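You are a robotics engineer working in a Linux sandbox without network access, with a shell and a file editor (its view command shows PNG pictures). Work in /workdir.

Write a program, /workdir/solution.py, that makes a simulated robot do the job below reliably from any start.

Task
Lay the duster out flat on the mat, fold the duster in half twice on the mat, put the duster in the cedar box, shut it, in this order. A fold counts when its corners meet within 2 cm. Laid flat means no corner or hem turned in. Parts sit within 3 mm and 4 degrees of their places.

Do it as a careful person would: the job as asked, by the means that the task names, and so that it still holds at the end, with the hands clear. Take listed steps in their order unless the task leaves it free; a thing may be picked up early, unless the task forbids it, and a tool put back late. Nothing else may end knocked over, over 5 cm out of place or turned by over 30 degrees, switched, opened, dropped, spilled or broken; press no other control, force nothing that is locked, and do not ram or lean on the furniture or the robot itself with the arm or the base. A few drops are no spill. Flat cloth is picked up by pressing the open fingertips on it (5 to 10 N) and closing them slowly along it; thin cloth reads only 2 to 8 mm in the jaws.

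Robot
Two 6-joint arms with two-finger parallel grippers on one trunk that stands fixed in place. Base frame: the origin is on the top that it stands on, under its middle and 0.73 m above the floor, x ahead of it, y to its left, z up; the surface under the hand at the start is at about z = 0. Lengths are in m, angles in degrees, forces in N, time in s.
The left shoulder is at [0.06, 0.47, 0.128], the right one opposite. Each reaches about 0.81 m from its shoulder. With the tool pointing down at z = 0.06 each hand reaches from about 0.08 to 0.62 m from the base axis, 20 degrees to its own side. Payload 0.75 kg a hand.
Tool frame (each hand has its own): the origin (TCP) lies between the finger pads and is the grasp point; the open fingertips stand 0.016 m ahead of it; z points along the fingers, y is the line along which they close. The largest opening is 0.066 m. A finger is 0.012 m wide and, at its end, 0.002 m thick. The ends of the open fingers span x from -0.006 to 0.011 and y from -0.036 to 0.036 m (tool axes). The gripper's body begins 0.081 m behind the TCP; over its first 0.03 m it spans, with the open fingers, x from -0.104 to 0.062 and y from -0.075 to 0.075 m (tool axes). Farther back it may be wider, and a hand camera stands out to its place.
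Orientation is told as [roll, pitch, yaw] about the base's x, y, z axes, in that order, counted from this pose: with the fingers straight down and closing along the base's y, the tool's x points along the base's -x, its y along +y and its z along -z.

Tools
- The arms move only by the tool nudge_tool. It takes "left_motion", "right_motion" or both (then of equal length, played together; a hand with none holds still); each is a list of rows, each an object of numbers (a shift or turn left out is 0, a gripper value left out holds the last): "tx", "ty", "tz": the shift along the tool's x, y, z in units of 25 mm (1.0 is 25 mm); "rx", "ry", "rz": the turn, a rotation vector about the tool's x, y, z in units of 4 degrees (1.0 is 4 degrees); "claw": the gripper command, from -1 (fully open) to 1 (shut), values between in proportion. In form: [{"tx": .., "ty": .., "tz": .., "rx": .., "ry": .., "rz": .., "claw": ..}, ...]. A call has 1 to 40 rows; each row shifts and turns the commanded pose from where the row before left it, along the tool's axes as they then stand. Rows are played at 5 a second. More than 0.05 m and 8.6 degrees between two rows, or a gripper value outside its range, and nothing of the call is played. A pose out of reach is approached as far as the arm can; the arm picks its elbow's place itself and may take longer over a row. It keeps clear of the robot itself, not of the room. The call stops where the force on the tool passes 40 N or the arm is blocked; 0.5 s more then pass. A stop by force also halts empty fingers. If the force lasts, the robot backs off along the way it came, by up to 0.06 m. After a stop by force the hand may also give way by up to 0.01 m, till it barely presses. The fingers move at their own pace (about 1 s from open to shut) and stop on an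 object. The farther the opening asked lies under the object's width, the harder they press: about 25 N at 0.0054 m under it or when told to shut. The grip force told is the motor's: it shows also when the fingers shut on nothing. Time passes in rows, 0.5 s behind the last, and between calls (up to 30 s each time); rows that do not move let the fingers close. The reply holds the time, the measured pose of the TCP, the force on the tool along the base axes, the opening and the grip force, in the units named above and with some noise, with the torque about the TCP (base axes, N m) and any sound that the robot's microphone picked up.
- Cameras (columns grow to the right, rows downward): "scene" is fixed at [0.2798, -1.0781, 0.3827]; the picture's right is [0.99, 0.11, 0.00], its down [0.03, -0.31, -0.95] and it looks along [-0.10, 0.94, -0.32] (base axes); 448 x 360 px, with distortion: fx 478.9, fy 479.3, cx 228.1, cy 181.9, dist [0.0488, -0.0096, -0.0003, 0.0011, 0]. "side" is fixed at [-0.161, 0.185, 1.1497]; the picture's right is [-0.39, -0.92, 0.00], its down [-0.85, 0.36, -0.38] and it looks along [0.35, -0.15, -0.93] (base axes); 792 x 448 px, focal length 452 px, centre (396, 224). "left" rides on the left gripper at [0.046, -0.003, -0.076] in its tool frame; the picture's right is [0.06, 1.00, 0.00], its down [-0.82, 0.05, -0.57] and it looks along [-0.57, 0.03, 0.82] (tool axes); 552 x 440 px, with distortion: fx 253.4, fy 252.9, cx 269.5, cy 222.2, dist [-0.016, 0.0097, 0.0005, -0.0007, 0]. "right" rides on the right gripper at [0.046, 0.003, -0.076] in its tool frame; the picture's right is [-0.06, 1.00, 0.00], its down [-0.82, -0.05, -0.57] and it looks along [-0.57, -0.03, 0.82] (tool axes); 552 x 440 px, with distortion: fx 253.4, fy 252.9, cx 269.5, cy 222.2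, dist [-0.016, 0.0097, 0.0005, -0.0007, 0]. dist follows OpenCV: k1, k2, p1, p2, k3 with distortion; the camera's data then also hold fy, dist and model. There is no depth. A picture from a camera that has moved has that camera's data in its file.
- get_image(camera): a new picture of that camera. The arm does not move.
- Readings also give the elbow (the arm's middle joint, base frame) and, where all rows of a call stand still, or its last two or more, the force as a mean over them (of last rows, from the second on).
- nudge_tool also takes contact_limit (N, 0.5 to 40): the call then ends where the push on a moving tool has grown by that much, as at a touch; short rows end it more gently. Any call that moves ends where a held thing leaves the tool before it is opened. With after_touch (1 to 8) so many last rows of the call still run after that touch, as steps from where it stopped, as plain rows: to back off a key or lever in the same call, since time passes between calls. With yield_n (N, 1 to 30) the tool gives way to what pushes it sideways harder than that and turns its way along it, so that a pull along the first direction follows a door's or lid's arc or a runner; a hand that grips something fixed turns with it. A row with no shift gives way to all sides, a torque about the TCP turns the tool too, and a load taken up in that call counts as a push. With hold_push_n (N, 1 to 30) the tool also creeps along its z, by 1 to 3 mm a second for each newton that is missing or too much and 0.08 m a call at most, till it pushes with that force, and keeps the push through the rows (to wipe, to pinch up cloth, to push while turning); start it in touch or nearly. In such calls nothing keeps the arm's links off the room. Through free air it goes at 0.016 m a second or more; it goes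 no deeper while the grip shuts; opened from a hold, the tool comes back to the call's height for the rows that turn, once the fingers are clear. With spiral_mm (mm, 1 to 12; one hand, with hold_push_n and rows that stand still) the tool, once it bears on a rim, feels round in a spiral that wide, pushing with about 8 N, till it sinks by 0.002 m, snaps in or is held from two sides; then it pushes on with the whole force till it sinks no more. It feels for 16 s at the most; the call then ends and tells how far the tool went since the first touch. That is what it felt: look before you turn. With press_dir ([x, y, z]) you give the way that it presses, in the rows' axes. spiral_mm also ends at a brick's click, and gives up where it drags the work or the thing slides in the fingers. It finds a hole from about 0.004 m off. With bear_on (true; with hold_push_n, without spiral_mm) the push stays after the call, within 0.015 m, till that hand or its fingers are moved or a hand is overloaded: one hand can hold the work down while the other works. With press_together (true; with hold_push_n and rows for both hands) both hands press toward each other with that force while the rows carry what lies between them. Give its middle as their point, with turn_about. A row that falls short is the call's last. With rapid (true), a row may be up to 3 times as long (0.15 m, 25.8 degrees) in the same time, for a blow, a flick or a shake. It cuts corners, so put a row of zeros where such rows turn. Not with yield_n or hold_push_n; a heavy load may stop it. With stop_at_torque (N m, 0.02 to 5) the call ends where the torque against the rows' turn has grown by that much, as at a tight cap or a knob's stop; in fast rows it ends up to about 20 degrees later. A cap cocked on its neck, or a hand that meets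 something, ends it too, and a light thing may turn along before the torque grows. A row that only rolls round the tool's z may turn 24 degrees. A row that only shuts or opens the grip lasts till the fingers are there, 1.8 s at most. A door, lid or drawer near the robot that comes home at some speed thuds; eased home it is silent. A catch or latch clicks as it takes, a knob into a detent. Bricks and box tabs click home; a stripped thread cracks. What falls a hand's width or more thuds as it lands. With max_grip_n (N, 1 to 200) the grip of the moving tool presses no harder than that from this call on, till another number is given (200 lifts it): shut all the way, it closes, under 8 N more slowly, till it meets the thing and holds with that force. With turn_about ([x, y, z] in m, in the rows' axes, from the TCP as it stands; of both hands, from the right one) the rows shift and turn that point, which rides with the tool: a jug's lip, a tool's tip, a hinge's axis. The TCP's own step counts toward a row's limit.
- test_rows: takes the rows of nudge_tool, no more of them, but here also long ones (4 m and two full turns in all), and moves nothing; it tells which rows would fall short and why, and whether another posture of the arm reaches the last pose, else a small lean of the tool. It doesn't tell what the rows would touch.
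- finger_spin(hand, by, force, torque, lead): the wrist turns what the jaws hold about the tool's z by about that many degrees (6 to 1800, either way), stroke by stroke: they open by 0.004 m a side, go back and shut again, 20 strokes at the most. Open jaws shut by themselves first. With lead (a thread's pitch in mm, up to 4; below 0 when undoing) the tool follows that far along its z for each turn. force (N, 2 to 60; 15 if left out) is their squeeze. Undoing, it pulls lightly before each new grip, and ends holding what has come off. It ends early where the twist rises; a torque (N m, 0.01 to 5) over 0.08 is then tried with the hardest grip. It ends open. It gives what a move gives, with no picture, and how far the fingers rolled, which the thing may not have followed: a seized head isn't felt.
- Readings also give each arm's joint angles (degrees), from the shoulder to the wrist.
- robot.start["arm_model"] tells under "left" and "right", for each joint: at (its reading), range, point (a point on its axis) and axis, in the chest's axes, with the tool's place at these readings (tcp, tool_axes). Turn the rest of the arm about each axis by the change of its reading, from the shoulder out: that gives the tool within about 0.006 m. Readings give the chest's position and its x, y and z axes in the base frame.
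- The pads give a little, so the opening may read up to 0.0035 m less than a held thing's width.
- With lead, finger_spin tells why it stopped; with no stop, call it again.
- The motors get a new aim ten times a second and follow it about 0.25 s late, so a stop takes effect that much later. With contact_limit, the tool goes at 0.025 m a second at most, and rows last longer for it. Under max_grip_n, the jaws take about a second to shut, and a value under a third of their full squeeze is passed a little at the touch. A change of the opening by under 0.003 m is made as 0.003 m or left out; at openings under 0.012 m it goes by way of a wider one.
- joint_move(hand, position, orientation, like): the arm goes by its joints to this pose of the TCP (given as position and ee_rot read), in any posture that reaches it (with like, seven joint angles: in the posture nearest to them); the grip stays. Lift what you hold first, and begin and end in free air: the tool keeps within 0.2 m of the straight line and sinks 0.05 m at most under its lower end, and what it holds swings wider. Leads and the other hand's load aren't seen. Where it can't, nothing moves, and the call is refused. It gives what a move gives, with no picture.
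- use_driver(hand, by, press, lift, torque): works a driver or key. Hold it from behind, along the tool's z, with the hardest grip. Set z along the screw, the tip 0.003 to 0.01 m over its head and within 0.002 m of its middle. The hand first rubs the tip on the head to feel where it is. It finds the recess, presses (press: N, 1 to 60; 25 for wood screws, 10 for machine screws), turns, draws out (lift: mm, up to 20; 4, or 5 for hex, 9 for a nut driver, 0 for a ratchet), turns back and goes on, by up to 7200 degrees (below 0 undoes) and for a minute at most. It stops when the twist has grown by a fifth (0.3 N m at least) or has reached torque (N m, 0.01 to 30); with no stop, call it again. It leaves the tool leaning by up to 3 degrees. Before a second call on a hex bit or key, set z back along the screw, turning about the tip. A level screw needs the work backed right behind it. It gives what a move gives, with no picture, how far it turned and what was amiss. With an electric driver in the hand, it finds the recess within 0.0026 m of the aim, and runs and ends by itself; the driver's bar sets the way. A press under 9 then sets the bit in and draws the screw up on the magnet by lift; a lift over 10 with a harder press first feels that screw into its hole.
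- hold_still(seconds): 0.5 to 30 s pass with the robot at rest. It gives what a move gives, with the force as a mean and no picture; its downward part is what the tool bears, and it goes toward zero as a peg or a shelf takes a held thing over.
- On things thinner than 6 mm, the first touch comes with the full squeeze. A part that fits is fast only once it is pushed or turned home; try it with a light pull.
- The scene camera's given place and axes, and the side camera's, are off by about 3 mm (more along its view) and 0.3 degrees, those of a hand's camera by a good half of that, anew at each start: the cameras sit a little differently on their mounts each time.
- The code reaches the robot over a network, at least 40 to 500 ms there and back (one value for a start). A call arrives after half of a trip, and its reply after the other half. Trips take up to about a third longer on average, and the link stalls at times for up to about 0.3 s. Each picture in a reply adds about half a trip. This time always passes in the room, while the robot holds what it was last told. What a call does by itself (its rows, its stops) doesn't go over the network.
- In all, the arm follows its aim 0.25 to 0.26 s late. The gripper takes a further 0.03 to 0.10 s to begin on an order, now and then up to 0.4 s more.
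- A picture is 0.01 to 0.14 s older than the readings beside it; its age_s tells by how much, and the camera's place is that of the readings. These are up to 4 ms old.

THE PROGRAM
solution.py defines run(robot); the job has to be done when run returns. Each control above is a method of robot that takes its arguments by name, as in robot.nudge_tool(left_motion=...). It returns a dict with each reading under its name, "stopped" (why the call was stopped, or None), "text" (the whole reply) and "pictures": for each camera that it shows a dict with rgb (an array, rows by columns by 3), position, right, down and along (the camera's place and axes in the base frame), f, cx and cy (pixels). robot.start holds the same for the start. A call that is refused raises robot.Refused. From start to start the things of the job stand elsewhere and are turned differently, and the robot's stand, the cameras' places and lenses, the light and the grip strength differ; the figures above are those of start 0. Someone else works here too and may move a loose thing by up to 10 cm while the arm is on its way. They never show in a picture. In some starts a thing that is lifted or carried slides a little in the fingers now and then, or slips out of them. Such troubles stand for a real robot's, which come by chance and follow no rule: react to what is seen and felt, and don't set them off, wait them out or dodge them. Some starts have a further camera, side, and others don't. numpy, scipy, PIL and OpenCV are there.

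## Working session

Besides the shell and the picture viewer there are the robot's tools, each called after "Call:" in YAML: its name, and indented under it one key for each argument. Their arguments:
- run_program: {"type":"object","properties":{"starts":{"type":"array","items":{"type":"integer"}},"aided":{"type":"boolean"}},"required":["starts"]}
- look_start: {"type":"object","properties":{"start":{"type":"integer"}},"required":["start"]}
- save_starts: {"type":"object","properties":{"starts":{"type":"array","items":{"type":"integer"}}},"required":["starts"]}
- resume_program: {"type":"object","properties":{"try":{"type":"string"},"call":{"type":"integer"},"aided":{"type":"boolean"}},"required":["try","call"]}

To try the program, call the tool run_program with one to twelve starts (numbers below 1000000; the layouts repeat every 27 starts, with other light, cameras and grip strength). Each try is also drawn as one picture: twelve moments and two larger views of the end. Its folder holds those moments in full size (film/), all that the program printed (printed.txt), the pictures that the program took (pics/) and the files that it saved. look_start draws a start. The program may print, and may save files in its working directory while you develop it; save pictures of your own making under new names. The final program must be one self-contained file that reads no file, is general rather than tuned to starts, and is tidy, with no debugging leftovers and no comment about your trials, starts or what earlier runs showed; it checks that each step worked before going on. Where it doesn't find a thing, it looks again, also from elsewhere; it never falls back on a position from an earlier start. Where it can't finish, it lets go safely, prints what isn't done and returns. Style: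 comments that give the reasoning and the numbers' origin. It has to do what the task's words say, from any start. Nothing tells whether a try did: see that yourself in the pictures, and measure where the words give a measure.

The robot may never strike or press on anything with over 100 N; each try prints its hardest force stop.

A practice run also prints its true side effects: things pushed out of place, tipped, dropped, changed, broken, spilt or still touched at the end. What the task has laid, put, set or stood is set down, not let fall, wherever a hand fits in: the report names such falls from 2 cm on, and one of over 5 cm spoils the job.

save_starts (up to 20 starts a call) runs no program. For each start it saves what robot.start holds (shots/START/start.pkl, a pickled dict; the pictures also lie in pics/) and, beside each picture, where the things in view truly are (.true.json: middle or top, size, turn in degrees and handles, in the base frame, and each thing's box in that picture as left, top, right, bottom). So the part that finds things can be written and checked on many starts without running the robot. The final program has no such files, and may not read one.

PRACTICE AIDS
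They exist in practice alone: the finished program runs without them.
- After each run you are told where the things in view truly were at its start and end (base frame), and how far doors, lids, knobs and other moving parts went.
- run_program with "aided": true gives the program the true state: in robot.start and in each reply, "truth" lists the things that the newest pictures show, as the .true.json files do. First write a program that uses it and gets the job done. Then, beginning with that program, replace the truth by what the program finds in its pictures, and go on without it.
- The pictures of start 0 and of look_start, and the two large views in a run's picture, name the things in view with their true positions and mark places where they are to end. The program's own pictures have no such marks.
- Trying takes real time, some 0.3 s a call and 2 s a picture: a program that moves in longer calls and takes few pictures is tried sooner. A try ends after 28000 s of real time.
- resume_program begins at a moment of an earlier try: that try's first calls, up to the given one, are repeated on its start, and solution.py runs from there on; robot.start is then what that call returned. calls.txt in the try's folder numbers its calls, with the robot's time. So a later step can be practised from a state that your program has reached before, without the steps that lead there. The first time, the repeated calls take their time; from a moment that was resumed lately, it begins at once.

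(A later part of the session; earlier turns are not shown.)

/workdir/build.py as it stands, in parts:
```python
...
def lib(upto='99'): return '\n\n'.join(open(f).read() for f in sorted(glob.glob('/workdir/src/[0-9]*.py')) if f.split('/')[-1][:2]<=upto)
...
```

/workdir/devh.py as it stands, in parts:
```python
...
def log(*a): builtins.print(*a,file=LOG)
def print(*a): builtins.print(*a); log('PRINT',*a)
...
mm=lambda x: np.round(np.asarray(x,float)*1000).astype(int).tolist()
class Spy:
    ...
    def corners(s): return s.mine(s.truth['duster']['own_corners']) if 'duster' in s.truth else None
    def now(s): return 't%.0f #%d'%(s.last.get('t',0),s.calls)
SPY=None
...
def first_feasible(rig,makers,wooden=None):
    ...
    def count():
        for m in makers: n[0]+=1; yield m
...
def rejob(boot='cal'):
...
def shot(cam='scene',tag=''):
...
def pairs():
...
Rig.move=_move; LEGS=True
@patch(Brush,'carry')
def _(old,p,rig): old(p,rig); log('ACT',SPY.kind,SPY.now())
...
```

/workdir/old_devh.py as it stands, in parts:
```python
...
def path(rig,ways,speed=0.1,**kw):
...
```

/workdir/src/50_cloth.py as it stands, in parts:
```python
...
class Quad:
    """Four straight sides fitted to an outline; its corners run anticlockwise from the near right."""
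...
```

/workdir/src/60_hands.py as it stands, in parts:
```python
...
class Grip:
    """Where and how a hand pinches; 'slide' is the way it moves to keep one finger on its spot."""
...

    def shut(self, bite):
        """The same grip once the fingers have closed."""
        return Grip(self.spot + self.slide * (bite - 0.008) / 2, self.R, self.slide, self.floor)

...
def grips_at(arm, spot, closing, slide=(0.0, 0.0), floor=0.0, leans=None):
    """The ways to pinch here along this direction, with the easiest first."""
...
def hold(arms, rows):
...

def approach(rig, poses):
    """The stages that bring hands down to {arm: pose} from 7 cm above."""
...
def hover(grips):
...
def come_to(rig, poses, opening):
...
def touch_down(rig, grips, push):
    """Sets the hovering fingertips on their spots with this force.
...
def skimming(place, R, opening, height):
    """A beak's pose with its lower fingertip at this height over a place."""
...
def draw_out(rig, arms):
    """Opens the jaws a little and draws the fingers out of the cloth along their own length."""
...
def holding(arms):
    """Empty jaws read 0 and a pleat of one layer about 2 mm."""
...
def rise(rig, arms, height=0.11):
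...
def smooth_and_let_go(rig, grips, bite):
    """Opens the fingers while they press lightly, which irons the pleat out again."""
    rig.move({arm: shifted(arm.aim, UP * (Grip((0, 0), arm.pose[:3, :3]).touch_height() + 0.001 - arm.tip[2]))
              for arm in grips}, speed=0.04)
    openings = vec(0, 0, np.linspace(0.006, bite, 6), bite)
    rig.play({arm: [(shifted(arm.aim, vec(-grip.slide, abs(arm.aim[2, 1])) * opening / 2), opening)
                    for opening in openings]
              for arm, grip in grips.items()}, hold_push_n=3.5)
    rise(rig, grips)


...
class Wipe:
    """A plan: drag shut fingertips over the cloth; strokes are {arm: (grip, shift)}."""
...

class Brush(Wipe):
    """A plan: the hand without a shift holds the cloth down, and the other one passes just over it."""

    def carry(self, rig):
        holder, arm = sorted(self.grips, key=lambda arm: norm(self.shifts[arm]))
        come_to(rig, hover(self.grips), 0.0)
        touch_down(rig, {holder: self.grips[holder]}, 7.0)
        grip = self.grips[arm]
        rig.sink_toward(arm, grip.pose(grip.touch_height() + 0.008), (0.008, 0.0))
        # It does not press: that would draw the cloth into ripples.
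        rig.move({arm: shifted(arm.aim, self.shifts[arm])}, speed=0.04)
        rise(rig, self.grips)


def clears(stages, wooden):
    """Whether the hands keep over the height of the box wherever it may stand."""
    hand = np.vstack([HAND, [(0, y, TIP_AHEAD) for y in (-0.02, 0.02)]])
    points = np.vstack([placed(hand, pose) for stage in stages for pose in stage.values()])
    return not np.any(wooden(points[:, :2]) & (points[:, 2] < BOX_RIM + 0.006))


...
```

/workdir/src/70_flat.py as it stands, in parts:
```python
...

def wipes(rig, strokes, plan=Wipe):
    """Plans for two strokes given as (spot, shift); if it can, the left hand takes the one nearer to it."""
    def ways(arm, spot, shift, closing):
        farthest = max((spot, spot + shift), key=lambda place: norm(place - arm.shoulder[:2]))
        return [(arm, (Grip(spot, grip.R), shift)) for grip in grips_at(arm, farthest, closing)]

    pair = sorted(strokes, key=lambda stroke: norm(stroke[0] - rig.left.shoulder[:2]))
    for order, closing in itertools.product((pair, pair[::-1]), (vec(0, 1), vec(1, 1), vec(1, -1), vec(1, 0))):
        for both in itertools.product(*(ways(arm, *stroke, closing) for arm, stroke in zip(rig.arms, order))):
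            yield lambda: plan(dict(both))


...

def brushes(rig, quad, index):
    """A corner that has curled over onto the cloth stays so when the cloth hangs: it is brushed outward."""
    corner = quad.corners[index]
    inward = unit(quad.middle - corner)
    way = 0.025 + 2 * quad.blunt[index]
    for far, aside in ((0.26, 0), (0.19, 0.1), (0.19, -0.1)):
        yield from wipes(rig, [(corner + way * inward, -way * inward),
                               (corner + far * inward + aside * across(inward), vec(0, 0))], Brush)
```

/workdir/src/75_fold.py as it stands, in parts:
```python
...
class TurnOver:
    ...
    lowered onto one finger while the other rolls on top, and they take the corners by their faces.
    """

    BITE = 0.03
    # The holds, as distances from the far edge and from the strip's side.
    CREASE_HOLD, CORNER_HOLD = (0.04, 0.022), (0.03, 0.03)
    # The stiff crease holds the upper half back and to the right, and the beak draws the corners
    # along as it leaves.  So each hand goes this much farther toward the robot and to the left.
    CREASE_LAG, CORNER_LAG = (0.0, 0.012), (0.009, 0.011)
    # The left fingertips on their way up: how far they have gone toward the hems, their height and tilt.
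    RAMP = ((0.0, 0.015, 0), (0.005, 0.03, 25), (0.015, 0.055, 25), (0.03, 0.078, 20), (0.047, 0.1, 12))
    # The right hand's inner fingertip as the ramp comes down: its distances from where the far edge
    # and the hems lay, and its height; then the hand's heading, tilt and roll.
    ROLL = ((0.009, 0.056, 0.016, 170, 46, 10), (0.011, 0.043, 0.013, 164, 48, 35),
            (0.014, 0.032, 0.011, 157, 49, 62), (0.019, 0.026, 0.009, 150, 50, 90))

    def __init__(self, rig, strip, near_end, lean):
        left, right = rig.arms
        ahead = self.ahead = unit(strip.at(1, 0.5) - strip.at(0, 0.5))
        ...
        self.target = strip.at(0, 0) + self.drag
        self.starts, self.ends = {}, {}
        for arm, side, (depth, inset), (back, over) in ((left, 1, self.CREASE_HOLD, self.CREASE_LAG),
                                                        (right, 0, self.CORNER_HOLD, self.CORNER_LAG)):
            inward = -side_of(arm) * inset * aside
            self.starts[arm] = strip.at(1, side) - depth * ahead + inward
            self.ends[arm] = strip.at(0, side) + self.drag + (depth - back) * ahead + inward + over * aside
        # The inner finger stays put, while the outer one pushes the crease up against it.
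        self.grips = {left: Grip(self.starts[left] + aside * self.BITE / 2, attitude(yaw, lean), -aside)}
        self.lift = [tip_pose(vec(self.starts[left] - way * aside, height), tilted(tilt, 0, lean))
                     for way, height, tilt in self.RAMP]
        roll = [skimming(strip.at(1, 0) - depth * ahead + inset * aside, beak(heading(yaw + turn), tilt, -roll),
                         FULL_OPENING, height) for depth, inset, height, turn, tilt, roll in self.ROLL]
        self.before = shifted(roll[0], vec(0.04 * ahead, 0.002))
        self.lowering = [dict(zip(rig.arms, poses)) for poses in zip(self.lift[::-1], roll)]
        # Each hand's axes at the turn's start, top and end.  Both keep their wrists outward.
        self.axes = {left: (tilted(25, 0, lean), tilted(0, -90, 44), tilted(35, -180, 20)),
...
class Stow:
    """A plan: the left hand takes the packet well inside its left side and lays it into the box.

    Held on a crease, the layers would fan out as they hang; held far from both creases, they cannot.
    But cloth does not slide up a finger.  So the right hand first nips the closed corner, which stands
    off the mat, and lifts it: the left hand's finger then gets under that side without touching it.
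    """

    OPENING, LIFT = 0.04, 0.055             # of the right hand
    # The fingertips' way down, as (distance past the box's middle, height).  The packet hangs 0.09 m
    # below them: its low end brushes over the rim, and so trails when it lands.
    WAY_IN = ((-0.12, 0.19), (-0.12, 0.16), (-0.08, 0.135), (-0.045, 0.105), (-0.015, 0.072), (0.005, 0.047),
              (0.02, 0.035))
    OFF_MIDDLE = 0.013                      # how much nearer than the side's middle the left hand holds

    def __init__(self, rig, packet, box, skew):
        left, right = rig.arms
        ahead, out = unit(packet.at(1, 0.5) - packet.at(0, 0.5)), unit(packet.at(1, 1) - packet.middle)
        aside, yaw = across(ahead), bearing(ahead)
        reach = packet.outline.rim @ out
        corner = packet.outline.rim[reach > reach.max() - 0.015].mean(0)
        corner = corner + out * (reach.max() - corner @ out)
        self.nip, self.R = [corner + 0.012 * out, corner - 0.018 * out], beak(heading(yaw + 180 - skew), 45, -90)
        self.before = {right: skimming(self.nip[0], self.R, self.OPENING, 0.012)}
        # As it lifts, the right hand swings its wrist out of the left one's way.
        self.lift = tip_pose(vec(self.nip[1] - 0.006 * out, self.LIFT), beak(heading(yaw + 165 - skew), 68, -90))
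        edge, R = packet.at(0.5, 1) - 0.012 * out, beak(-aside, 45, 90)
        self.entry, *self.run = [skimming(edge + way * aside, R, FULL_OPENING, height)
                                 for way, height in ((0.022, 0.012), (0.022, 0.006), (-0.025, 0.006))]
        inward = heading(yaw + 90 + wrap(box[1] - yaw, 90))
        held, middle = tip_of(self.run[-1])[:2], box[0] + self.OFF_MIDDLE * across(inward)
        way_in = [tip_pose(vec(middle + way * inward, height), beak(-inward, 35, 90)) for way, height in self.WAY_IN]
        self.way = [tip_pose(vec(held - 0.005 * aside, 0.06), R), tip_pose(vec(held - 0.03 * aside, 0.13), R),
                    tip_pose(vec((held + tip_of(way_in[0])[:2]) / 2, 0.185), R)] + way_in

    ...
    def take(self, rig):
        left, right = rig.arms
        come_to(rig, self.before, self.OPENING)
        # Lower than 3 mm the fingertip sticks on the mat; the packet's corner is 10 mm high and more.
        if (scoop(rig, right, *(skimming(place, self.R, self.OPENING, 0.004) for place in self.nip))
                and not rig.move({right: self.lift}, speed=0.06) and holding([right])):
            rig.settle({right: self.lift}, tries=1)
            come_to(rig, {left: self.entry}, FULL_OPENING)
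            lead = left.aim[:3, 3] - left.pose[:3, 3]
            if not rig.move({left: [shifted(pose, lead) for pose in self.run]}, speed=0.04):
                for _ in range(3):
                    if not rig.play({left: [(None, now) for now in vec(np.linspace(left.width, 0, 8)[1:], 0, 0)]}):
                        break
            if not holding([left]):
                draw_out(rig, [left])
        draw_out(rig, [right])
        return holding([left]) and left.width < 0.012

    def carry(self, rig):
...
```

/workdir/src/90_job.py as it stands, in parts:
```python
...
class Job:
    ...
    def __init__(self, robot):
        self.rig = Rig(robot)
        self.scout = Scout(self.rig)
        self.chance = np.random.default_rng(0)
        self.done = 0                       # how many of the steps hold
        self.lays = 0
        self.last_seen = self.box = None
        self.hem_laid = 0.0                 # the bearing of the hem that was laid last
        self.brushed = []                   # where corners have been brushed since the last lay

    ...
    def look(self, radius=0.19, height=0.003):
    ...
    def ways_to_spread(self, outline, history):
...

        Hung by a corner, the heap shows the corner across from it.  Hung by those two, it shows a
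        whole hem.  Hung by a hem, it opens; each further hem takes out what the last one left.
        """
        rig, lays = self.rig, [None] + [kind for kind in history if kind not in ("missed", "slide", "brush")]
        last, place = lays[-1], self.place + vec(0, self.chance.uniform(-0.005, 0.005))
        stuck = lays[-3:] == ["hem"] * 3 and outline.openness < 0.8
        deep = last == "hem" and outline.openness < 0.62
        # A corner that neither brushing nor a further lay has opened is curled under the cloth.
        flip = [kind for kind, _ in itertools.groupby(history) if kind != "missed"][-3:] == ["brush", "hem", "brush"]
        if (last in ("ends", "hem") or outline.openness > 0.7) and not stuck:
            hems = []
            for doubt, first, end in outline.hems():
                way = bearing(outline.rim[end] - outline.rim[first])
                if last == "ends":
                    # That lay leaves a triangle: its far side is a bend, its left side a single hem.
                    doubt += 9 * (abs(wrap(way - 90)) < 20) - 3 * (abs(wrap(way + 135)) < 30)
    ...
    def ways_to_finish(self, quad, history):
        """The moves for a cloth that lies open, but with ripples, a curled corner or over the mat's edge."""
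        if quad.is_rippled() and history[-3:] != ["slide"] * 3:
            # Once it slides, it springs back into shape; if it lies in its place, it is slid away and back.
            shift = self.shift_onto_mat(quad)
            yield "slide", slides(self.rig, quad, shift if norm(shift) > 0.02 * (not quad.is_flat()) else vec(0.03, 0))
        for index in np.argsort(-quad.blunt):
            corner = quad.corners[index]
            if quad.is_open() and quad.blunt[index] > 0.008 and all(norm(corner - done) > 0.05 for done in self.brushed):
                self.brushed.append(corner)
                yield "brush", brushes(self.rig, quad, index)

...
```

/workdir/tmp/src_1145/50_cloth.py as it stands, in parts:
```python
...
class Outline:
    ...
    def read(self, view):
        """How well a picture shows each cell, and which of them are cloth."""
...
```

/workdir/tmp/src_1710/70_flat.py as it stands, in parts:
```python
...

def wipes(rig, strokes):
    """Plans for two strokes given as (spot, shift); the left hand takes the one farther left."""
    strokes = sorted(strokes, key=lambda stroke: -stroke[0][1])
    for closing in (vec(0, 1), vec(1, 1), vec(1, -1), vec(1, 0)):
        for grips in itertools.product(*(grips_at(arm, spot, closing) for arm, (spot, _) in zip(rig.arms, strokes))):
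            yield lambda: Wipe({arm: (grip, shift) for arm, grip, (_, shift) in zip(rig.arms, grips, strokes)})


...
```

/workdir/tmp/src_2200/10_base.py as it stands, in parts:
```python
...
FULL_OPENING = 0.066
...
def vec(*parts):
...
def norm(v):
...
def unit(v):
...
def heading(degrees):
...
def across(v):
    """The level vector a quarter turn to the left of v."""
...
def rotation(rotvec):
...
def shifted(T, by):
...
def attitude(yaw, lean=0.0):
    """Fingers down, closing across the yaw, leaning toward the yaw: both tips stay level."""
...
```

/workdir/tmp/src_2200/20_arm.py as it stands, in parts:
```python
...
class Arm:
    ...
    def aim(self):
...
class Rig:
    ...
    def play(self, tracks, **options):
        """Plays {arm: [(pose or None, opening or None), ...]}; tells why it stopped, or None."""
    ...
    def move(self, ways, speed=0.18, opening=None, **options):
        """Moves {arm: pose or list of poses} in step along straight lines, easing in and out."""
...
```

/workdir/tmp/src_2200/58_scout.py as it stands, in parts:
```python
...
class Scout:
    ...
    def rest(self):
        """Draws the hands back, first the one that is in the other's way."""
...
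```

View /workdir/tmp/a.png

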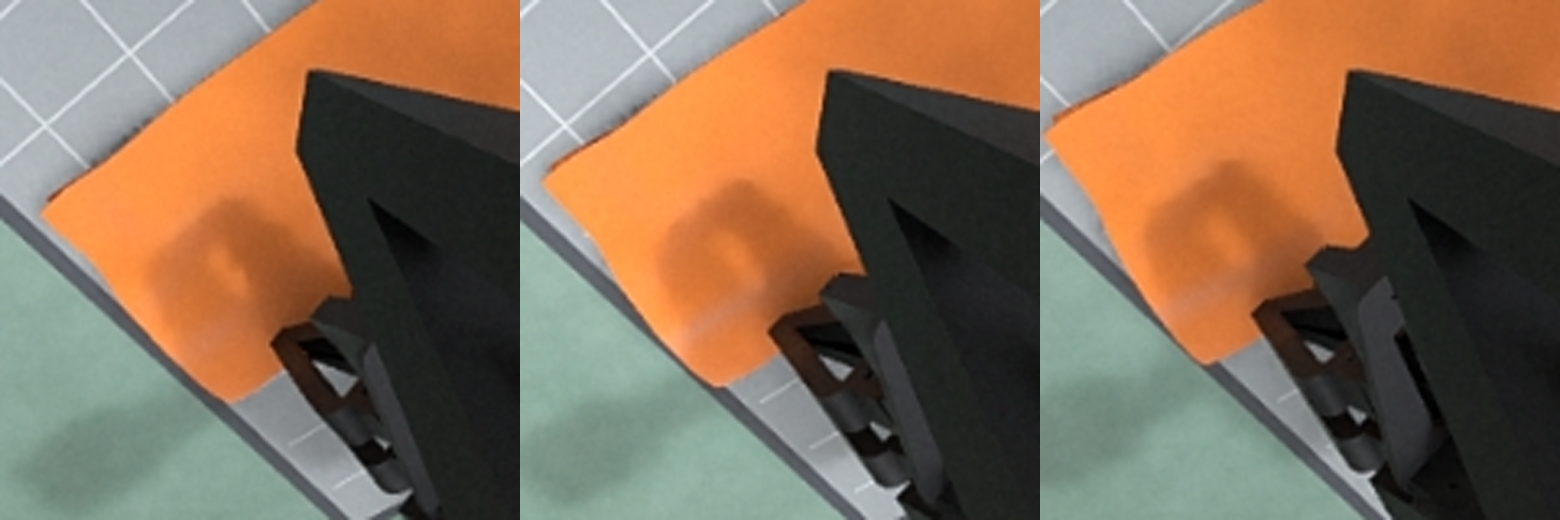

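```bash
cd /workdir && cat src/55_box.py src/58_scout.py src/80_lid.py; cat build.py
```

```text
# ---------------------------------------------------------------- seeing the box and its lid

# Measured on the parts.  Heights count from the bench; box and lid stand on a board 11 mm thick.
BOX_OUTER, BOX_INNER = 0.194, 0.180
BOX_FLOOR, BOX_RIM = 0.017, 0.059
LID_ON_BOARD, LID_ON_BOX = 0.022, 0.064     # the height of the lid's upper face
KNOB_HEIGHT, KNOB_WIDTH = 0.018, 0.0255


def log_colours(view, darkest=0.3):
    """Log of red, green and blue; NaN where the black fingers are in the way."""
    brightest = view.rgb.max(2)
    black = grow(shrink(brightest < darkest * np.percentile(brightest, 80), 4), 7)
    return np.where(black[..., None], np.nan, np.log(view.rgb + 6)).astype(np.float32)


def colours_at(view, colours, places, height):
    return sample(colours, view.project(np.dstack([places, np.full(places.shape[:2], height)])))


def contrast(inner, outer):
    """How unlike two log colours are; hue counts more than brightness, which shadows change."""
    step = inner - outer
    return np.sqrt(step.mean(-1) ** 2 + 9 * (step[..., 0] - step[..., 1]) ** 2)


def edge_offsets(view, colours, places, normals, height, reach, strength_of=contrast, probes=(-0.001, 0.001)):
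    """How far along each normal the strongest edge lies (NaN if none does), and which are in view."""
    offsets = np.arange(-reach, reach + 1e-6, 0.00025)
    strength = strength_of(*(colours_at(view, colours, places[:, None] + normals[:, None] * (offsets[:, None] + by),
                                        height) for by in probes))
    in_view = np.isfinite(strength).all(1)
    strength = np.nan_to_num(strength)
    peak, most = strength.argmax(1), strength.max(1)
    weights = np.clip(strength - 0.7 * most[:, None], 1e-9, None)
    weights *= np.abs(np.arange(len(offsets)) - peak[:, None]) < 6
    seen = in_view & (most > 0.06) & (peak > 0) & (peak < len(offsets) - 1)
    return np.where(seen, weights @ offsets / weights.sum(1), np.nan), in_view


def robust_fit(A, offsets):
    """Solves A x = offsets in spite of stray edges; tells which rows agree within 1 mm."""
    seen = np.isfinite(offsets)
    if seen.sum() < 12:
        return np.zeros(A.shape[1]), seen & False
    x = least_squares(lambda x: A[seen] @ x - 1000 * offsets[seen], np.zeros(A.shape[1]),
                      loss="cauchy", f_scale=0.5).x / 1000
    return x, np.abs(A @ x - offsets) < 0.001


def square_marks(size, yaw):
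    """Points along a square's sides, and their outward normals."""
    normals = np.repeat([heading(yaw + 90 * side) for side in range(4)], 25, axis=0)
    along = np.tile(np.linspace(-0.45, 0.45, 25), 4) * size
    return normals * size / 2 + normals[:, ::-1] * [-1, 1] * along[:, None], normals, along


def search_square(view, height, sizes, knob):
    """The middle and yaw of the wooden square that fits best, by sliding it over top views."""
    colours, cell, best = log_colours(view), 0.002, (0.0, None, None)
    run = round(min(sizes) / cell)
    for yaw in range(0, 90, 3):
        grid = Chart((0, 0), 0.6, cell).places @ spin("z", yaw)[:2, :2].T + view.pose[:2, 3]
        top, sides = colours_at(view, colours, grid, height), []
        for axis in (0, 1):
            edges = np.nan_to_num(contrast(np.roll(top, 1, axis), np.roll(top, -1, axis)))
            lines = cv2.blur(np.minimum(edges, 0.3), (run, 1) if axis == 0 else (1, run))
            sides += [np.roll(lines, round(sign * size / 2 / cell), axis) for size in sizes for sign in (1, -1)]
        wood = np.nan_to_num(top[..., 0] - top[..., 1]) > 0.2
        score = np.sqrt(np.maximum(sides, 0)).mean(0) * (cv2.blur(wood.astype(np.float32), (run, run)) > 0.4)
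        if knob and wood.any():
            red = colours_at(view, colours, grid, height + KNOB_HEIGHT)[..., 0]
            red = np.nan_to_num(red, nan=np.median(top[..., 0][wood]))
            score *= cv2.blur(red, (31, 31)) - cv2.blur(red, (9, 9)) > 0.1
        if score.max() > best[0]:
            best = (score.max(), grid[np.unravel_index(score.argmax(), score.shape)], yaw)
    return best[1:]


def box_in(view):
    """The open box's middle and yaw, from the inner edge of its rim; None if it does not show."""
    middle, yaw = search_square(view, BOX_RIM, (BOX_OUTER, BOX_INNER), knob=False)
    if middle is None:
        return None
    for reach in (0.009, 0.004, 0.003):
        places, normals, along = square_marks(BOX_INNER, yaw)
        # The rim's top is lighter than the wall inside.
        offsets, in_view = edge_offsets(view, log_colours(view), middle + places, normals, BOX_RIM, reach,
                                        lambda wall, rim: (rim - wall).mean(-1))
        change, agree = robust_fit(np.c_[normals, -along, np.ones(len(along))], offsets)
        middle, yaw = middle + change[:2], yaw + np.degrees(change[2])
    sound = agree.reshape(4, -1).sum(1).min() >= 5 and agree.sum() > 0.7 * in_view.sum() and abs(change[3]) < 0.0025
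    return (middle, wrap(yaw, 90)) if sound else None


def knob_in(view, middle, height):
    """The middle of the dark knob on a lid at this height; None if it is not near 'middle'."""
    normals = np.array([heading(angle) for angle in range(0, 360, 6)])
    colours = log_colours(view, darkest=0)      # the knob is nearly as dark as the fingers
    for reach in (0.009, 0.004, 0.002):
        # The head's rounded edge shows as a dark line, which its shadow does not displace.
        offsets, _ = edge_offsets(view, colours, middle + normals * KNOB_WIDTH / 2, normals, height + KNOB_HEIGHT, reach,
                                  lambda top, edge, lid: (np.minimum(top, lid) - edge).mean(-1), (-0.002, 0, 0.002))
        change, agree = robust_fit(normals, offsets)
        middle = middle + change
    return middle if agree.mean() > 0.45 else None


def lid_in(view, height):
    """The lid's middle, its yaw and how far it lies above this height; None if it does not show."""
    middle, yaw = search_square(view, height, (BOX_OUTER,), knob=True)
    middle = None if middle is None else knob_in(view, middle, height)
    if middle is None:
        return None
    for reach in (0.007, 0.004):
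        places, normals, along = square_marks(BOX_OUTER, yaw)
        # Each side may be off by itself: the board's edge, or the lid's flank, shows right beside it.
        offsets, _ = edge_offsets(view, log_colours(view), middle + places, normals, height, reach)
        change, agree = robust_fit(np.c_[np.repeat(np.eye(4), 25, axis=0), -along], offsets)
        yaw += np.degrees(change[4])
    # A lid that lies higher is nearer to the camera and looks larger.
    rise = change[:4].mean() / (BOX_OUTER / 2) * (view.pose[2, 3] - height)
    return (middle, wrap(yaw, 90), rise) if agree.sum() >= 35 else None
# ---------------------------------------------------------------- looking about

# Fingertip poses (x, y, z, yaw, lean).  The first list scans the bench in front of the robot; the
# others count from the mat's middle and differ in every joint, so that each offset shows.
SCAN = [(0.24, -0.22, 0.24, 20, -25), (0.32, -0.08, 0.2, 45, -10), (0.38, -0.32, 0.24, 20, -20),
        (0.2, -0.3, 0.24, 80, 0)]
SIGHTS = {"right": [(0.04, -0.03, 0.2, 110, -10), (0.11, 0.01, 0.08, 60, 10), (0.04, -0.07, 0.1, -20, 0),
                    (0.04, -0.17, 0.16, 50, 20), (0.1, -0.05, 0.15, 0, -15), (0.06, 0.0, 0.14, 80, 0)],
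          "left": [(0.14, 0.33, 0.24, -90, -10), (0.02, 0.31, 0.2, -80, 15), (0.06, 0.15, 0.12, -140, 0),
                   (0.04, 0.13, 0.08, -70, 15), (0.06, 0.15, 0.13, 0, -10), (0.1, 0.13, 0.15, -45, 0),
                   (0.08, 0.18, 0.16, -100, 10)]}
ENOUGH_SIGHTS = 5


def side_of(arm):
    return np.sign(arm.shoulder[1])


def resting_pose(arm):
    """High up, clear of the mat and of the other arm."""
    return tip_pose(vec(0.27, 0.27 * side_of(arm), 0.2), attitude(-50 * side_of(arm)))


class Scout:
    """Moves the hands' cameras about to find the mat, the box, its lid and the duster."""

    def __init__(self, rig):
        self.rig = rig
        self.calibration = Calibration(rig)
        self.views = [arm.view for arm in rig.arms]

    def on_mat(self, x, y):
        return (self.calibration.mat @ vec(x, y, 0, 1))[:2]

    def from_mat(self, places):
        return (places - self.calibration.mat[:2, 3]) @ self.calibration.mat[:2, :2]

    def wooden(self, places):
        """The side of the bench beyond the mat's left edge, where the box has its place."""
        return self.from_mat(places)[..., 1] > MAT_SIZE / 2 + 0.008

    def look_from(self, arm, pose):
        """A picture from this pose, with the other hand out of the way; None if it cannot get there."""
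        rig, other = self.rig, self.rig.other(arm)
        if not arm.reaches(pose):
            return None
        goals = {arm: pose}
        if side_of(other) * other.tip[1] < 0.22:
            goals[other] = resting_pose(other)
            if not rig.allows(rig.route(goals)):
                rig.travel({other: goals.pop(other)})
        if not rig.allows(rig.route(goals)):
            return None
        rig.travel(goals)
        self.views.append(rig.look(arm))
        return arm.view

    def rest(self):
        """Draws the hands back, first the one that is in the other's way."""
        for arm in sorted(self.rig.arms, key=lambda arm: -side_of(arm) * arm.tip[1]):
            if norm(arm.tip - tip_of(resting_pose(arm))) > 0.03:
                self.rig.travel({arm: resting_pose(arm)})

    def calibrate(self):
        def sight(arm, place, z, yaw, lean):
            view = self.look_from(arm, tip_pose(vec(place, z), attitude(yaw, lean)))
            return view is not None and self.calibration.add(view)

        if not any(sight(self.rig.right, vec(x, y), *rest) for x, y, *rest in SCAN):
            raise Trouble("the mat is not in sight")
        for arm in (self.rig.right, self.rig.left):
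            for x, y, *rest in SIGHTS[arm.name]:
                if self.calibration.count(arm) < ENOUGH_SIGHTS:
                    sight(arm, self.calibration.mat[:2, 3] + (x, y), *rest)
            if self.calibration.count(arm) < 3:
                raise Trouble(f"the {arm.name} hand's camera does not make out the mat")
        self.balance_colours()

    def balance_colours(self):
        """The mat is grey, and so tells each camera's colour cast."""
        points = np.pad(Chart(self.on_mat(0, 0), 0.36, 0.01).places, ((0, 0), (0, 0), (0, 1)))
        for view in self.views:
            view.pose = view.arm.camera_pose(view.angles, view.told)
        for arm in self.rig.arms:
            colours = [sample(view.rgb, view.project(points))[sight_quality(points, view, view.pose, view.tool) > 0]
                       for view in self.views if view.arm is arm]
            arm.grey = np.median(np.vstack(colours), axis=0) + 3

    def likely_places(self, vivid):
        """Where the pictures so far show most of the duster's colour, or of the wood's; then the rest."""
        chart = Chart((0.25, 0), 1.5, 0.01)
        points = np.dstack([chart.places, np.full(chart.places.shape[:2], 0.02)])
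        left = (np.abs(chart.places[..., 0] - 0.24) < 0.24) & (np.abs(chart.places[..., 1]) < 0.6)
        for _ in range(8):
            seen = hits = 0
            for view in self.views:
                orange, bright = hues(view)
                shown = sight_quality(points, view, view.pose, view.tool) > 0
                seen = seen + shown
                hits = hits + shown * (chart.draw(view, (orange > ORANGE) & (bright == vivid), 0.02) > 0.5)
            promise = blur(hits / np.maximum(seen, 1) + 0.05 * (seen == 0), 5)
            place = chart.places[np.unravel_index(np.argmax(np.where(left, promise, -1)), left.shape)]
            left &= np.linalg.norm(chart.places - place, axis=2) > 0.1
            yield place

    def look_down(self, arm, place, height):
        """A picture from straight over a place, with the fingers leaning out of the way."""
        for turn in (90, 60, 30):
            pose = tip_pose(UP * height, attitude(-turn * side_of(arm), -25))
            camera = pose @ inverse(arm.view.tool) @ arm.view.pose
            view = self.look_from(arm, shifted(pose, vec(place - camera[:2, 3], 0)))
            if view is not None:
                return view
        return None

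    def find(self, name, seen_in, guesses):
        """What seen_in makes of a picture from straight over the thing."""
        for place in itertools.chain(guesses, self.likely_places(vivid=False)):
            for _ in range(3):
                view = self.look_down(self.rig.left, place, 0.17)
                found = view and seen_in(view)
                if not found:
                    break
                if norm(found[0] - place) < 0.025:
                    return found
                place = found[0]
        raise Trouble(f"the {name} is not in sight")

    def view_of(self, wanted):
        """A picture that shows as much of these points as one can, as steeply as it can."""
        wanted = wanted[::max(1, len(wanted) // 300)]
        middle = wanted.mean(0)[:2]
        arm = self.rig.left if self.from_mat(middle)[1] > 0.17 else self.rig.right
        mount, now, options = inverse(arm.view.tool) @ arm.view.pose, arm.pose, []
        shifts = (-0.12, -0.06, 0, 0.06, 0.12)
        for yaw, lean, x, y, z in itertools.product((0, 45, 90), (-28, -10, 10), shifts, shifts, (0.17, 0.23, 0.3)):
            pose = tip_pose(vec(middle + (x, y), z), attitude(-yaw * side_of(arm), lean))
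            quality = sight_quality(wanted, arm.view, pose @ mount, pose)
            effort = 0.1 * norm(pose[:3, 3] - now[:3, 3]) + 0.03 * norm(rotvec_of(pose[:3, :3].T @ now[:3, :3]))
            options.append(((quality > 0).mean() + 0.5 * quality.mean() - effort, pose))
        options = (pose for _, pose in sorted(options, key=lambda option: -option[0]) if arm.reaches(pose))
        for pose in itertools.islice(options, 12):
            view = self.look_from(arm, pose)
            if view is not None:
                return view
        return None

    def inspect(self, quad):
        """The quad once more, with each corner seen from straight above: a curled one hides at a slant."""
        outline = quad.outline
        for corner in quad.corners:
            near = np.linalg.norm(outline.chart.places - corner, axis=2) < 0.02
            view = self.view_of(outline.points[near]) if outline.quality[near].mean() < 0.96 else None
            if view is not None:
                outline.add(view)
        if outline.mask is None:
            raise Trouble("the duster has gone from its place")
        return Quad(outline.close())

    def duster(self, guess=None, radius=0.19, height=0.003):
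        """The duster's whole outline, traced at this height."""
        for place in itertools.chain([] if guess is None else [guess], self.likely_places(vivid=True)):
            outline = Outline(place, height, self.wooden)
            wanted = outline.points[np.linalg.norm(outline.chart.places - place, axis=2) < radius]
            for _ in range(5):
                view = self.view_of(wanted)
                if view is not None:
                    outline.add(view)
                if view is None or outline.mask is None:
                    break
                wanted = outline.unseen()
                if len(wanted) == 0:
                    break
            if outline.mask is not None:
                return outline.close()
        raise Trouble("the duster is not in sight")
# ---------------------------------------------------------------- the lid

class Shut:
    """A plan: the left hand takes the lid by its knob and sets it into the box's mouth."""

    def __init__(self, arm, lid, height, box, hand_yaw):
        self.arm = arm
        self.lid = pose_of(vec(lid[0], height), spin("z", lid[1]))
        self.seat = pose_of(vec(box[0], LID_ON_BOX), spin("z", lid[1] + wrap(box[1] - lid[1], 90)))
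        self.grasp = tip_pose(vec(lid[0], height + 0.003), attitude(hand_yaw))

    def way(self, held):
        """The hand's poses for a lid that lies at 'held' in its axes; the lid's plug clears the rim."""
        return [pose_of(vec(lid[:2, 3], height), lid[:3, :3]) @ inverse(held)
                for lid, height in ((self.lid, 0.1), (self.seat, 0.1), (self.seat, LID_ON_BOX))]

    def before(self):
        return {self.arm: shifted(self.grasp, 0.035 * UP)}

    def stages(self, rig):
        return approach(rig, self.before()) + [{self.arm: pose}
                                               for pose in [self.grasp] + self.way(inverse(self.grasp) @ self.lid)]

    def holds_knob(self):
        return abs(self.arm.width - KNOB_WIDTH) < 0.004

    def take(self, rig):
        """Where the lid then lies in the hand's axes; None if the knob was not there."""
        arm = self.arm
        come_to(rig, self.before(), 0.05)
        # The hand's camera sees the knob to the last, in case the lid has been moved meanwhile.
        knob = knob_in(rig.look(arm), self.lid[:2, 3], self.lid[2, 3])
        if knob is None or norm(knob - self.lid[:2, 3]) > 0.004:
            return None
        rig.sink_toward(arm, self.grasp, (0.015, 0.005, 0.0))
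        rig.jaws([arm], 0.0, rows=6)
        if not self.holds_knob():
            return None
        held = inverse(arm.pose) @ self.lid
        held[1, 3] = 0.0                    # the jaws centre the knob between them
        return held

    def carry(self, rig):
        arm, held = self.arm, self.take(rig)
        if held is not None:
            *high, seat = self.way(held)
            if not rig.move({arm: high}, speed=0.11) and self.holds_knob():
                rig.sink_toward(arm, seat, (0.022, 0.016, 0.012, 0.009))
            self.set_down(rig)
        rig.jaws([arm], 0.05, rows=4)
        rise(rig, [arm], 0.13)

    def set_down(self, rig):
        """Sinks in steps of 2.5 mm until the lid is borne by what is under it."""
        arm, idle = self.arm, None
        while self.holds_knob() and tip_of(arm.aim)[2] > LID_ON_BOARD - 0.005:
            rig.play({arm: [(shifted(arm.aim, -0.0025 * UP), None)] + [(None, None)] * 3})
            idle = arm.force[2] if idle is None else min(idle, arm.force[2])
            if arm.force[2] > idle + 4.5:
                break
import sys,glob
def lib(upto='99'): return '\n\n'.join(open(f).read() for f in sorted(glob.glob('/workdir/src/[0-9]*.py')) if f.split('/')[-1][:2]<=upto)
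if __name__=='__main__':
    s=lib(sys.argv[1] if len(sys.argv)>1 else '99')
    for f in sys.argv[2:]: s+='\n\n'+open(f).read()
    open('/workdir/solution.py','w').write(s); compile(s,'solution.py','exec')
```

```bash
cd /workdir && cp -r src tmp/src_097 && python3 - <<'E'
import re
def sub(f,a,b):
    s=open(f).read(); assert s.count(a)==1,(f,a,s.count(a)); open(f,'w').write(s.replace(a,b))
H,F,L,J,C='src/60_hands.py','src/75_fold.py','src/70_flat.py','src/90_job.py','src/50_cloth.py'
# ---- iron instead of brush
s=open(H).read()
a=s.index('class Brush(Wipe):'); b=s.index('def clears(')
s=s[:a]+'''class Iron:
    """A plan: shut fingertips land inside a curled corner and open toward it.

    The inner one holds the cloth where it lies.  The outer one turns the corner out and presses it flat.
    """

    def __init__(self, arm, grip, opening):
        self.grips, self.opening = {arm: grip}, opening
        self.end = {arm: shifted(grip.pose(0.005), vec(-grip.slide, 0) * opening / 2)}

    def stages(self, rig):
        return approach(rig, hover(self.grips)) + [self.end]

    def carry(self, rig):
        come_to(rig, hover(self.grips), 0.0)
        touch_down(rig, self.grips, 3.5)
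        smooth_and_let_go(rig, self.grips, self.opening)


'''+s[b:]
open(H,'w').write(s)
sub(H,"np.linspace(0.006, bite, 6), bite)","np.linspace(0.006, bite, int(bite / 0.007)), bite)")
sub(H,'''    def shut(self, bite):''','''    def anchored(self):
        """The same grip, rolled by more than the wrist's error, so that the finger that stays is the lower."""
        return Grip(self.spot, rotation(vec(across(self.slide), 0) * np.radians(3)) @ self.R, self.slide, self.floor)

    def shut(self, bite):''')
s=open(L).read()
a=s.index('def brushes(')
s=s[:a]+'''def irons(rig, quad, index):
    """A corner that has curled over onto the cloth stays so when the cloth hangs: it is ironed outward."""
    corner = quad.corners[index]
    inward = unit(quad.middle - corner)
    way = 0.014 + 2 * quad.blunt[index]     # the curl's tip lies twice as far in as its bend
    for arm in sorted(rig.arms, key=lambda arm: norm(corner - arm.shoulder[:2])):
        for leans in (None, (20,), (-20,)):
            for grip in grips_at(arm, corner + way * inward, inward, inward, leans=leans):
                yield lambda: Iron(arm, grip.anchored(), min(way + 0.008, FULL_OPENING))
'''
open(L,'w').write(s)
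sub(L,'def wipes(rig, strokes, plan=Wipe):','def wipes(rig, strokes):')
sub(L,'yield lambda: plan(dict(both))','yield lambda: Wipe(dict(both))')
s=open(J).read()
s=s.replace('brushes(','irons(').replace('"brush"','"iron"').replace('self.brushed','self.ironed').replace('been brushed','been ironed').replace('neither brushing','neither ironing')
open(J,'w').write(s)
# ---- second fold
sub(F,"CREASE_LAG, CORNER_LAG = (0.0, 0.012), (0.009, 0.011)","CREASE_LAG, CORNER_LAG = (0.0, 0.008), (0.006, 0.005)")
sub(F,"(0.047, 0.1, 12))","(0.047, 0.093, 12))")
sub(F,"attitude(yaw, lean), -aside)}","attitude(yaw, lean), -aside).anchored()}")
# ---- stow
sub(F,'''        self.entry, *self.run = [skimming(edge + way * aside, R, FULL_OPENING, height)
                                 for way, height in ((0.022, 0.012), (0.022, 0.006), (-0.025, 0.006))]''',
'''        self.entry, *self.run = [skimming(edge + way * aside, R, FULL_OPENING, height) for way, height in self.RUN]''')
sub(F,'''    # The fingertips' way down, as''','''    # The left hand's lower fingertip on its way under the packet, as (distance outside it, height).
    # Above 6 mm it may pass between the packet's halves, and below 2 mm it digs into the mat.
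    RUN = ((0.024, 0.012), (0.02, 0.0075), (0.013, 0.0045), (0.002, 0.004), (-0.011, 0.004), (-0.025, 0.0045))
    # The fingertips' way down, as''')
sub(F,'''            lead = left.aim[:3, 3] - left.pose[:3, 3]
            if not rig.move({left: [shifted(pose, lead) for pose in self.run]}, speed=0.04):
                for _ in range(3):
                    if not rig.play({left: [(None, now) for now in vec(np.linspace(left.width, 0, 8)[1:], 0, 0)]}):
                        break
            if not holding([left]):
                draw_out(rig, [left])
        draw_out(rig, [right])
        return holding([left]) and left.width < 0.012
''','''            # Each step puts right what friction made the last one miss.
            if not any(rig.move({left: shifted(left.aim, pose[:3, 3] - left.pose[:3, 3])}, speed=0.04)
                       for pose in self.run):
                for _ in range(3):
                    if not rig.play({left: [(None, now) for now in vec(np.linspace(left.width, 0, 8)[1:], 0, 0)]}):
                        break
            # All four layers read 3 mm or more, and the upper half alone 2.4 mm.
            if not 0.0027 < left.width < 0.012:
                draw_out(rig, [left])
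        draw_out(rig, [right])
        return holding([left])
''')
E
sed -i 's/^@patch(Brush,/@patch(Iron,/' devh.py
python3 - <<'E'
import sys; sys.path.insert(0,'/workdir')
import build; exec(build.lib())
g=Grip(vec(0,0),attitude(0,30),vec(0,-1)).anchored(); print(g.R[:,1])
g=Grip(vec(0,0),attitude(45,0),heading(135)).anchored(); print(g.R[:,1], heading(135))
E
grep -n "QUAD [457] " runs/097_start75/log.txt | cut -c1-100; grep -n "ACT" runs/097_start75/log.txt | head -5
```

```text
[0.         0.99862953 0.05233596]
[-0.70613772  0.70613772 -0.05233596] [-0.70710678  0.70710678]
129:QUAD 4 hem t187 #116 open 0.75 mid [201, -131] sides [278, 251, 221, 256] diag [342, 367] blunt 
175:QUAD 5 hem t257 #152 open 1.00 mid [251, -60] sides [272, 270, 261, 273] diag [378, 383] blunt [
240:QUAD 7 hem t328 #197 open 1.02 mid [213, -128] sides [269, 269, 273, 270] diag [385, 379] blunt 
40:ACT corner True [23] t71 #47
78:ACT ends True [29, 36] t116 #75
115:ACT hem True [38, 29] t174 #105
158:ACT hem True [23, 27] t243 #137
191:ACT brush t277 #163
```

```bash
cd /workdir && cat > exp.py <<'E'
def main():
    job=rejob(); rig=job.rig; job.last_seen=vec(0.251,-0.06); SPY.kind='iron'
    def state(tag):
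        shot(tag=tag); log('STATE',tag,pairs(),SPY.now())
    q=Quad(job.look()); state('before')
    i=int(q.blunt.argmax()); job.scout.rest()
    p=first_feasible(rig,irons(rig,q,i),job.scout.wooden); p.carry(rig); state('ironed'); arm,=p.grips; shot(arm.name,'ironed')
    q=Quad(job.look()); corner=q.corners[i]; inward=unit(q.middle-corner); job.scout.rest()
    p=first_feasible(rig,irons(rig,q,i),job.scout.wooden); arm,=p.grips; g=p.grips[arm]
    come_to(rig,hover(p.grips),0.0); touch_down(rig,p.grips,3.5)
    way=norm(g.spot-corner)-0.006
    ops=vec(0,np.linspace(0.006,way,5),way)
    rig.play({arm:[(shifted(arm.aim,vec(-g.slide,0)*o/2),o) for o in ops]},hold_push_n=5); state('pressing'); shot(arm.name,'pressing')
    SPY.hold_still(seconds=15); rise(rig,[arm]); state('dwelt'); shot(arm.name,'dwelt')
    rig.play(hold([arm],15)); state('later')
E
python3 build.py 99 devh.py exp.py
```

```text
(no output)
```

Call:
resume_program:
  try: "097_start75"
  call: 152
  aided: true

```text
start 75: the program ran to its end; ended at 265 s after 12 calls; force stops 0; side effects: none; picture: runs/098_start75/film.png
truly, at the start (base frame, m): duster middle [0.311, -0.474, 0.015], its own corners [[0.384, -0.542, 0.001], [0.298, -0.567, 0.012], [0.238, -0.379, 0.001], [0.396, -0.423, 0.001]], 38% lying open; mat top [0.158, -0.131, 0.0], turned 90.0 degrees; duster box top [0.288, 0.204, 0.017], turned -180.0 degrees; cedar lid middle [0.058, 0.239, 0.027], turned -92.0 degrees; cedar box middle [0.288, 0.204, 0.035], turned -90.0 degrees; cedar box job board middle [0.183, 0.204, 0.006], turned -90.0 degrees
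truly, at the end (base frame, m): duster middle [0.247, -0.067, 0.002], its own corners [[0.107, 0.061, 0.001], [0.349, 0.046, 0.023], [0.388, -0.196, 0.004], [0.117, -0.209, 0.003]], 96% lying open; mat top [0.158, -0.131, 0.0], turned 90.0 degrees; duster box top [0.288, 0.204, 0.017], turned -180.0 degrees; cedar lid middle [0.058, 0.239, 0.027], turned -92.0 degrees; cedar box middle [0.288, 0.204, 0.035], turned -90.0 degrees; cedar box job board middle [0.183, 0.204, 0.006], turned -90.0 degrees
```

```bash
cd /workdir; cut -c1-220 runs/098_start75/log.txt; grep -n "^ #1[45]" runs/097_start75/log.txt | cut -c1-120
```

```text
 #1 look 1 left 
 #2 look 2 right 
 #5 t259.2 l 6 [0.2659, 0.261, 0.2166] [-4.5, 0.9, -50.8] F [6.2, -7.0, 3.7] w 0.0659 0.0   
 #5 t259.2 r 6 [0.1937, -0.206, 0.3091] [-5.1, -9.4, 45.0] F [1.9, 1.5, -5.8] w 0.0659 0.0   
 #6 look 3 right 
 #8 t262.1 r 8 [0.1825, -0.1479, 0.3166] [-4.0, 12.8, 87.7] F [-2.6, -10.4, -9.0] w 0.0659 0.1   
 #9 look 4 right 
QUAD 1 iron t262 #9 open 0.99 mid [250, -60] sides [271, 270, 258, 272] diag [375, 382] blunt [1, 4, 19, 4] tip [99, 108, 158, 115] stray 13 true sides [242, 245, 271, 270] diag [381, 345] open 0.96 top 0.023 z[3, 4, 23,
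 #10 look 5 scene before
STATE before [[109, 66, 1], [351, 54, 23], [393, -188, 4], [122, -204, 3]] t262 #10
 #11 t264.4 r 7 [0.2701, -0.2814, 0.2163] [-4.1, 2.2, 50.7] F [5.9, 7.1, 4.2] w 0.0659 0.1   
CRASH Traceback (most recent call last):
  File "solution.py", line 2259, in run
    try: main()
         ~~~~^^
  File "solution.py", line 2323, in main
    p=first_feasible(rig,irons(rig,q,i),job.scout.wooden); p.carry(rig); state('ironed'); arm,=p.grips; shot(arm.name,'ironed')
  File "solution.py", line 2204, in first_feasible
    p=_ff(rig,count(),wooden); log('PLAN',type(p).__name__,'tried',n[0],'tests',SPY.tests-k,'cpu %.1f'%(time.process_time()-t0),mm(getattr(p,'end',0)))
                                                                                                                                ~~^^^^^^^^^^^^^^^^^^^^
  File "solution.py", line 2150, in <lambda>
    mm=lambda x: np.round(np.asarray(x,float)*1000).astype(int).tolist()
                          ~~~~~~~~~~^^^^^^^^^
TypeError: float() argument must be a string or a real number, not 'dict'

END t264 #12
10: #14 look 6 right 
163: #140 t247.5 l 5 [0.1413, 0.0255, 0.1141] [-9.6, 22.1, -4.2] F [-0.6, -1.2, -6.7] w 0.0441 0.1   
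164: #140 t247.5 r 5 [0.1432, -0.1982, 0.1089] [4.8, 16.8, 4.0] F [0.3, 1.6, -6.7] w 0.0445 0.0   
165: #141 t248.5 l 2 [0.1413, 0.0254, 0.1146] [-9.6, 22.1, -4.2] F [0.23, -1.46, -6.81] w 0.0441 0.0   
166: #141 t248.5 r 2 [0.1432, -0.1983, 0.1093] [4.8, 16.8, 4.0] F [0.47, 1.92, -6.69] w 0.0445 0.2   
167: #144 t251.2 l 9 [0.269, 0.2627, 0.2141] [-4.3, 1.3, -51.0] F [7.5, -7.1, 2.2] w 0.0659 0.0   
168: #144 t251.2 r 9 [0.1153, -0.1656, 0.3002] [-4.5, 24.8, -1.7] F [-3.2, -8.9, -6.5] w 0.0659 0.0   
169: #145 look 21 right 
170: #147 t253.5 r 6 [0.2495, -0.0607, 0.23] [-5.5, 25.8, -2.3] F [-8.9, -14.4, -6.9] w 0.0659 0.0   
171: #148 look 22 right 
172: #151 t256.6 l 10 [0.2833, 0.0752, 0.2439] [-3.5, 12.5, -48.2] F [-9.7, 15.9, -9.3] w 0.0659 0.1   
173: #151 t256.6 r 10 [0.2713, -0.2829, 0.2092] [-3.7, 3.6, 50.7] F [6.6, 6.5, 4.2] w 0.0659 0.1   
174: #152 look 23 left 
177: #153 t258.6 l 6 [0.2681, 0.2658, 0.2141] [-4.4, 1.7, -51.0] F [6.5, -6.2, 3.6] w 0.0659 0.0   
179: #155 t264.0 l 22 [0.3234, 0.0262, 0.045] [-4.1, -0.7, -90.5] F [1.2, -1.4, 3.6] w 0.0 23.4   
180: #155 t264.0 r 22 [0.2032, -0.1284, 0.0421] [2.5, -3.7, -87.4] F [0.0, 0.2, 4.2] w 0.0 23.5   
181: #156 t264.9 l 2 [0.3221, 0.0245, 0.0441] [-4.1, -0.6, -89.8] F [-6.3, 11.4, -0.5] w 0.0 23.9   
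182: #156 t264.9 r 2 [0.2026, -0.1269, 0.0403] [2.2, -3.7, -87.7] F [-3.3, -7.2, 1.2] w 0.0 23.1   
183: #157 t266.7 r 6 [0.2039, -0.123, 0.0329] [2.4, -2.9, -87.9] F [0.74, 1.26, 4.55] w 0.0 23.0   
184: #158 t268.3 r 5 [0.2028, -0.1235, 0.0148] [2.2, -2.7, -87.5] F [0.39, 1.25, 8.0] w 0.0 23.0   
185: #159 t269.6 r 4 [0.2028, -0.1235, 0.0148] [2.3, -2.7, -87.5] F [-0.05, -0.02, 11.55] w 0.0 22.8   
```

```bash
cd /workdir && sed -i "s/mm(getattr(p,'end',0)))/mm(p.end) if isinstance(p,Lay) else '')/" devh.py && python3 build.py 99 devh.py exp.py
```

```text
(no output)
```

Call:
resume_program:
  try: "097_start75"
  call: 152
  aided: true

```text
start 75: the program ran to its end; ended at 287 s after 31 calls; force stops 0; side effects: none; picture: runs/099_start75/film.png
truly, at the start (base frame, m): duster middle [0.311, -0.474, 0.015], its own corners [[0.384, -0.542, 0.001], [0.298, -0.567, 0.012], [0.238, -0.379, 0.001], [0.396, -0.423, 0.001]], 38% lying open; mat top [0.158, -0.131, 0.0], turned 90.0 degrees; duster box top [0.288, 0.204, 0.017], turned -180.0 degrees; cedar lid middle [0.058, 0.239, 0.027], turned -92.0 degrees; cedar box middle [0.288, 0.204, 0.035], turned -90.0 degrees; cedar box job board middle [0.183, 0.204, 0.006], turned -90.0 degrees
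truly, at the end (base frame, m): duster middle [0.246, -0.067, 0.002], its own corners [[0.106, 0.06, 0.001], [0.366, 0.066, 0.021], [0.388, -0.196, 0.004], [0.117, -0.209, 0.003]], 97% lying open; mat top [0.158, -0.131, 0.0], turned 90.0 degrees; duster box top [0.288, 0.205, 0.017], turned -180.0 degrees; cedar lid middle [0.058, 0.239, 0.027], turned -92.0 degrees; cedar box middle [0.288, 0.205, 0.035], turned -90.0 degrees; cedar box job board middle [0.183, 0.205, 0.006], turned -90.0 degrees
```

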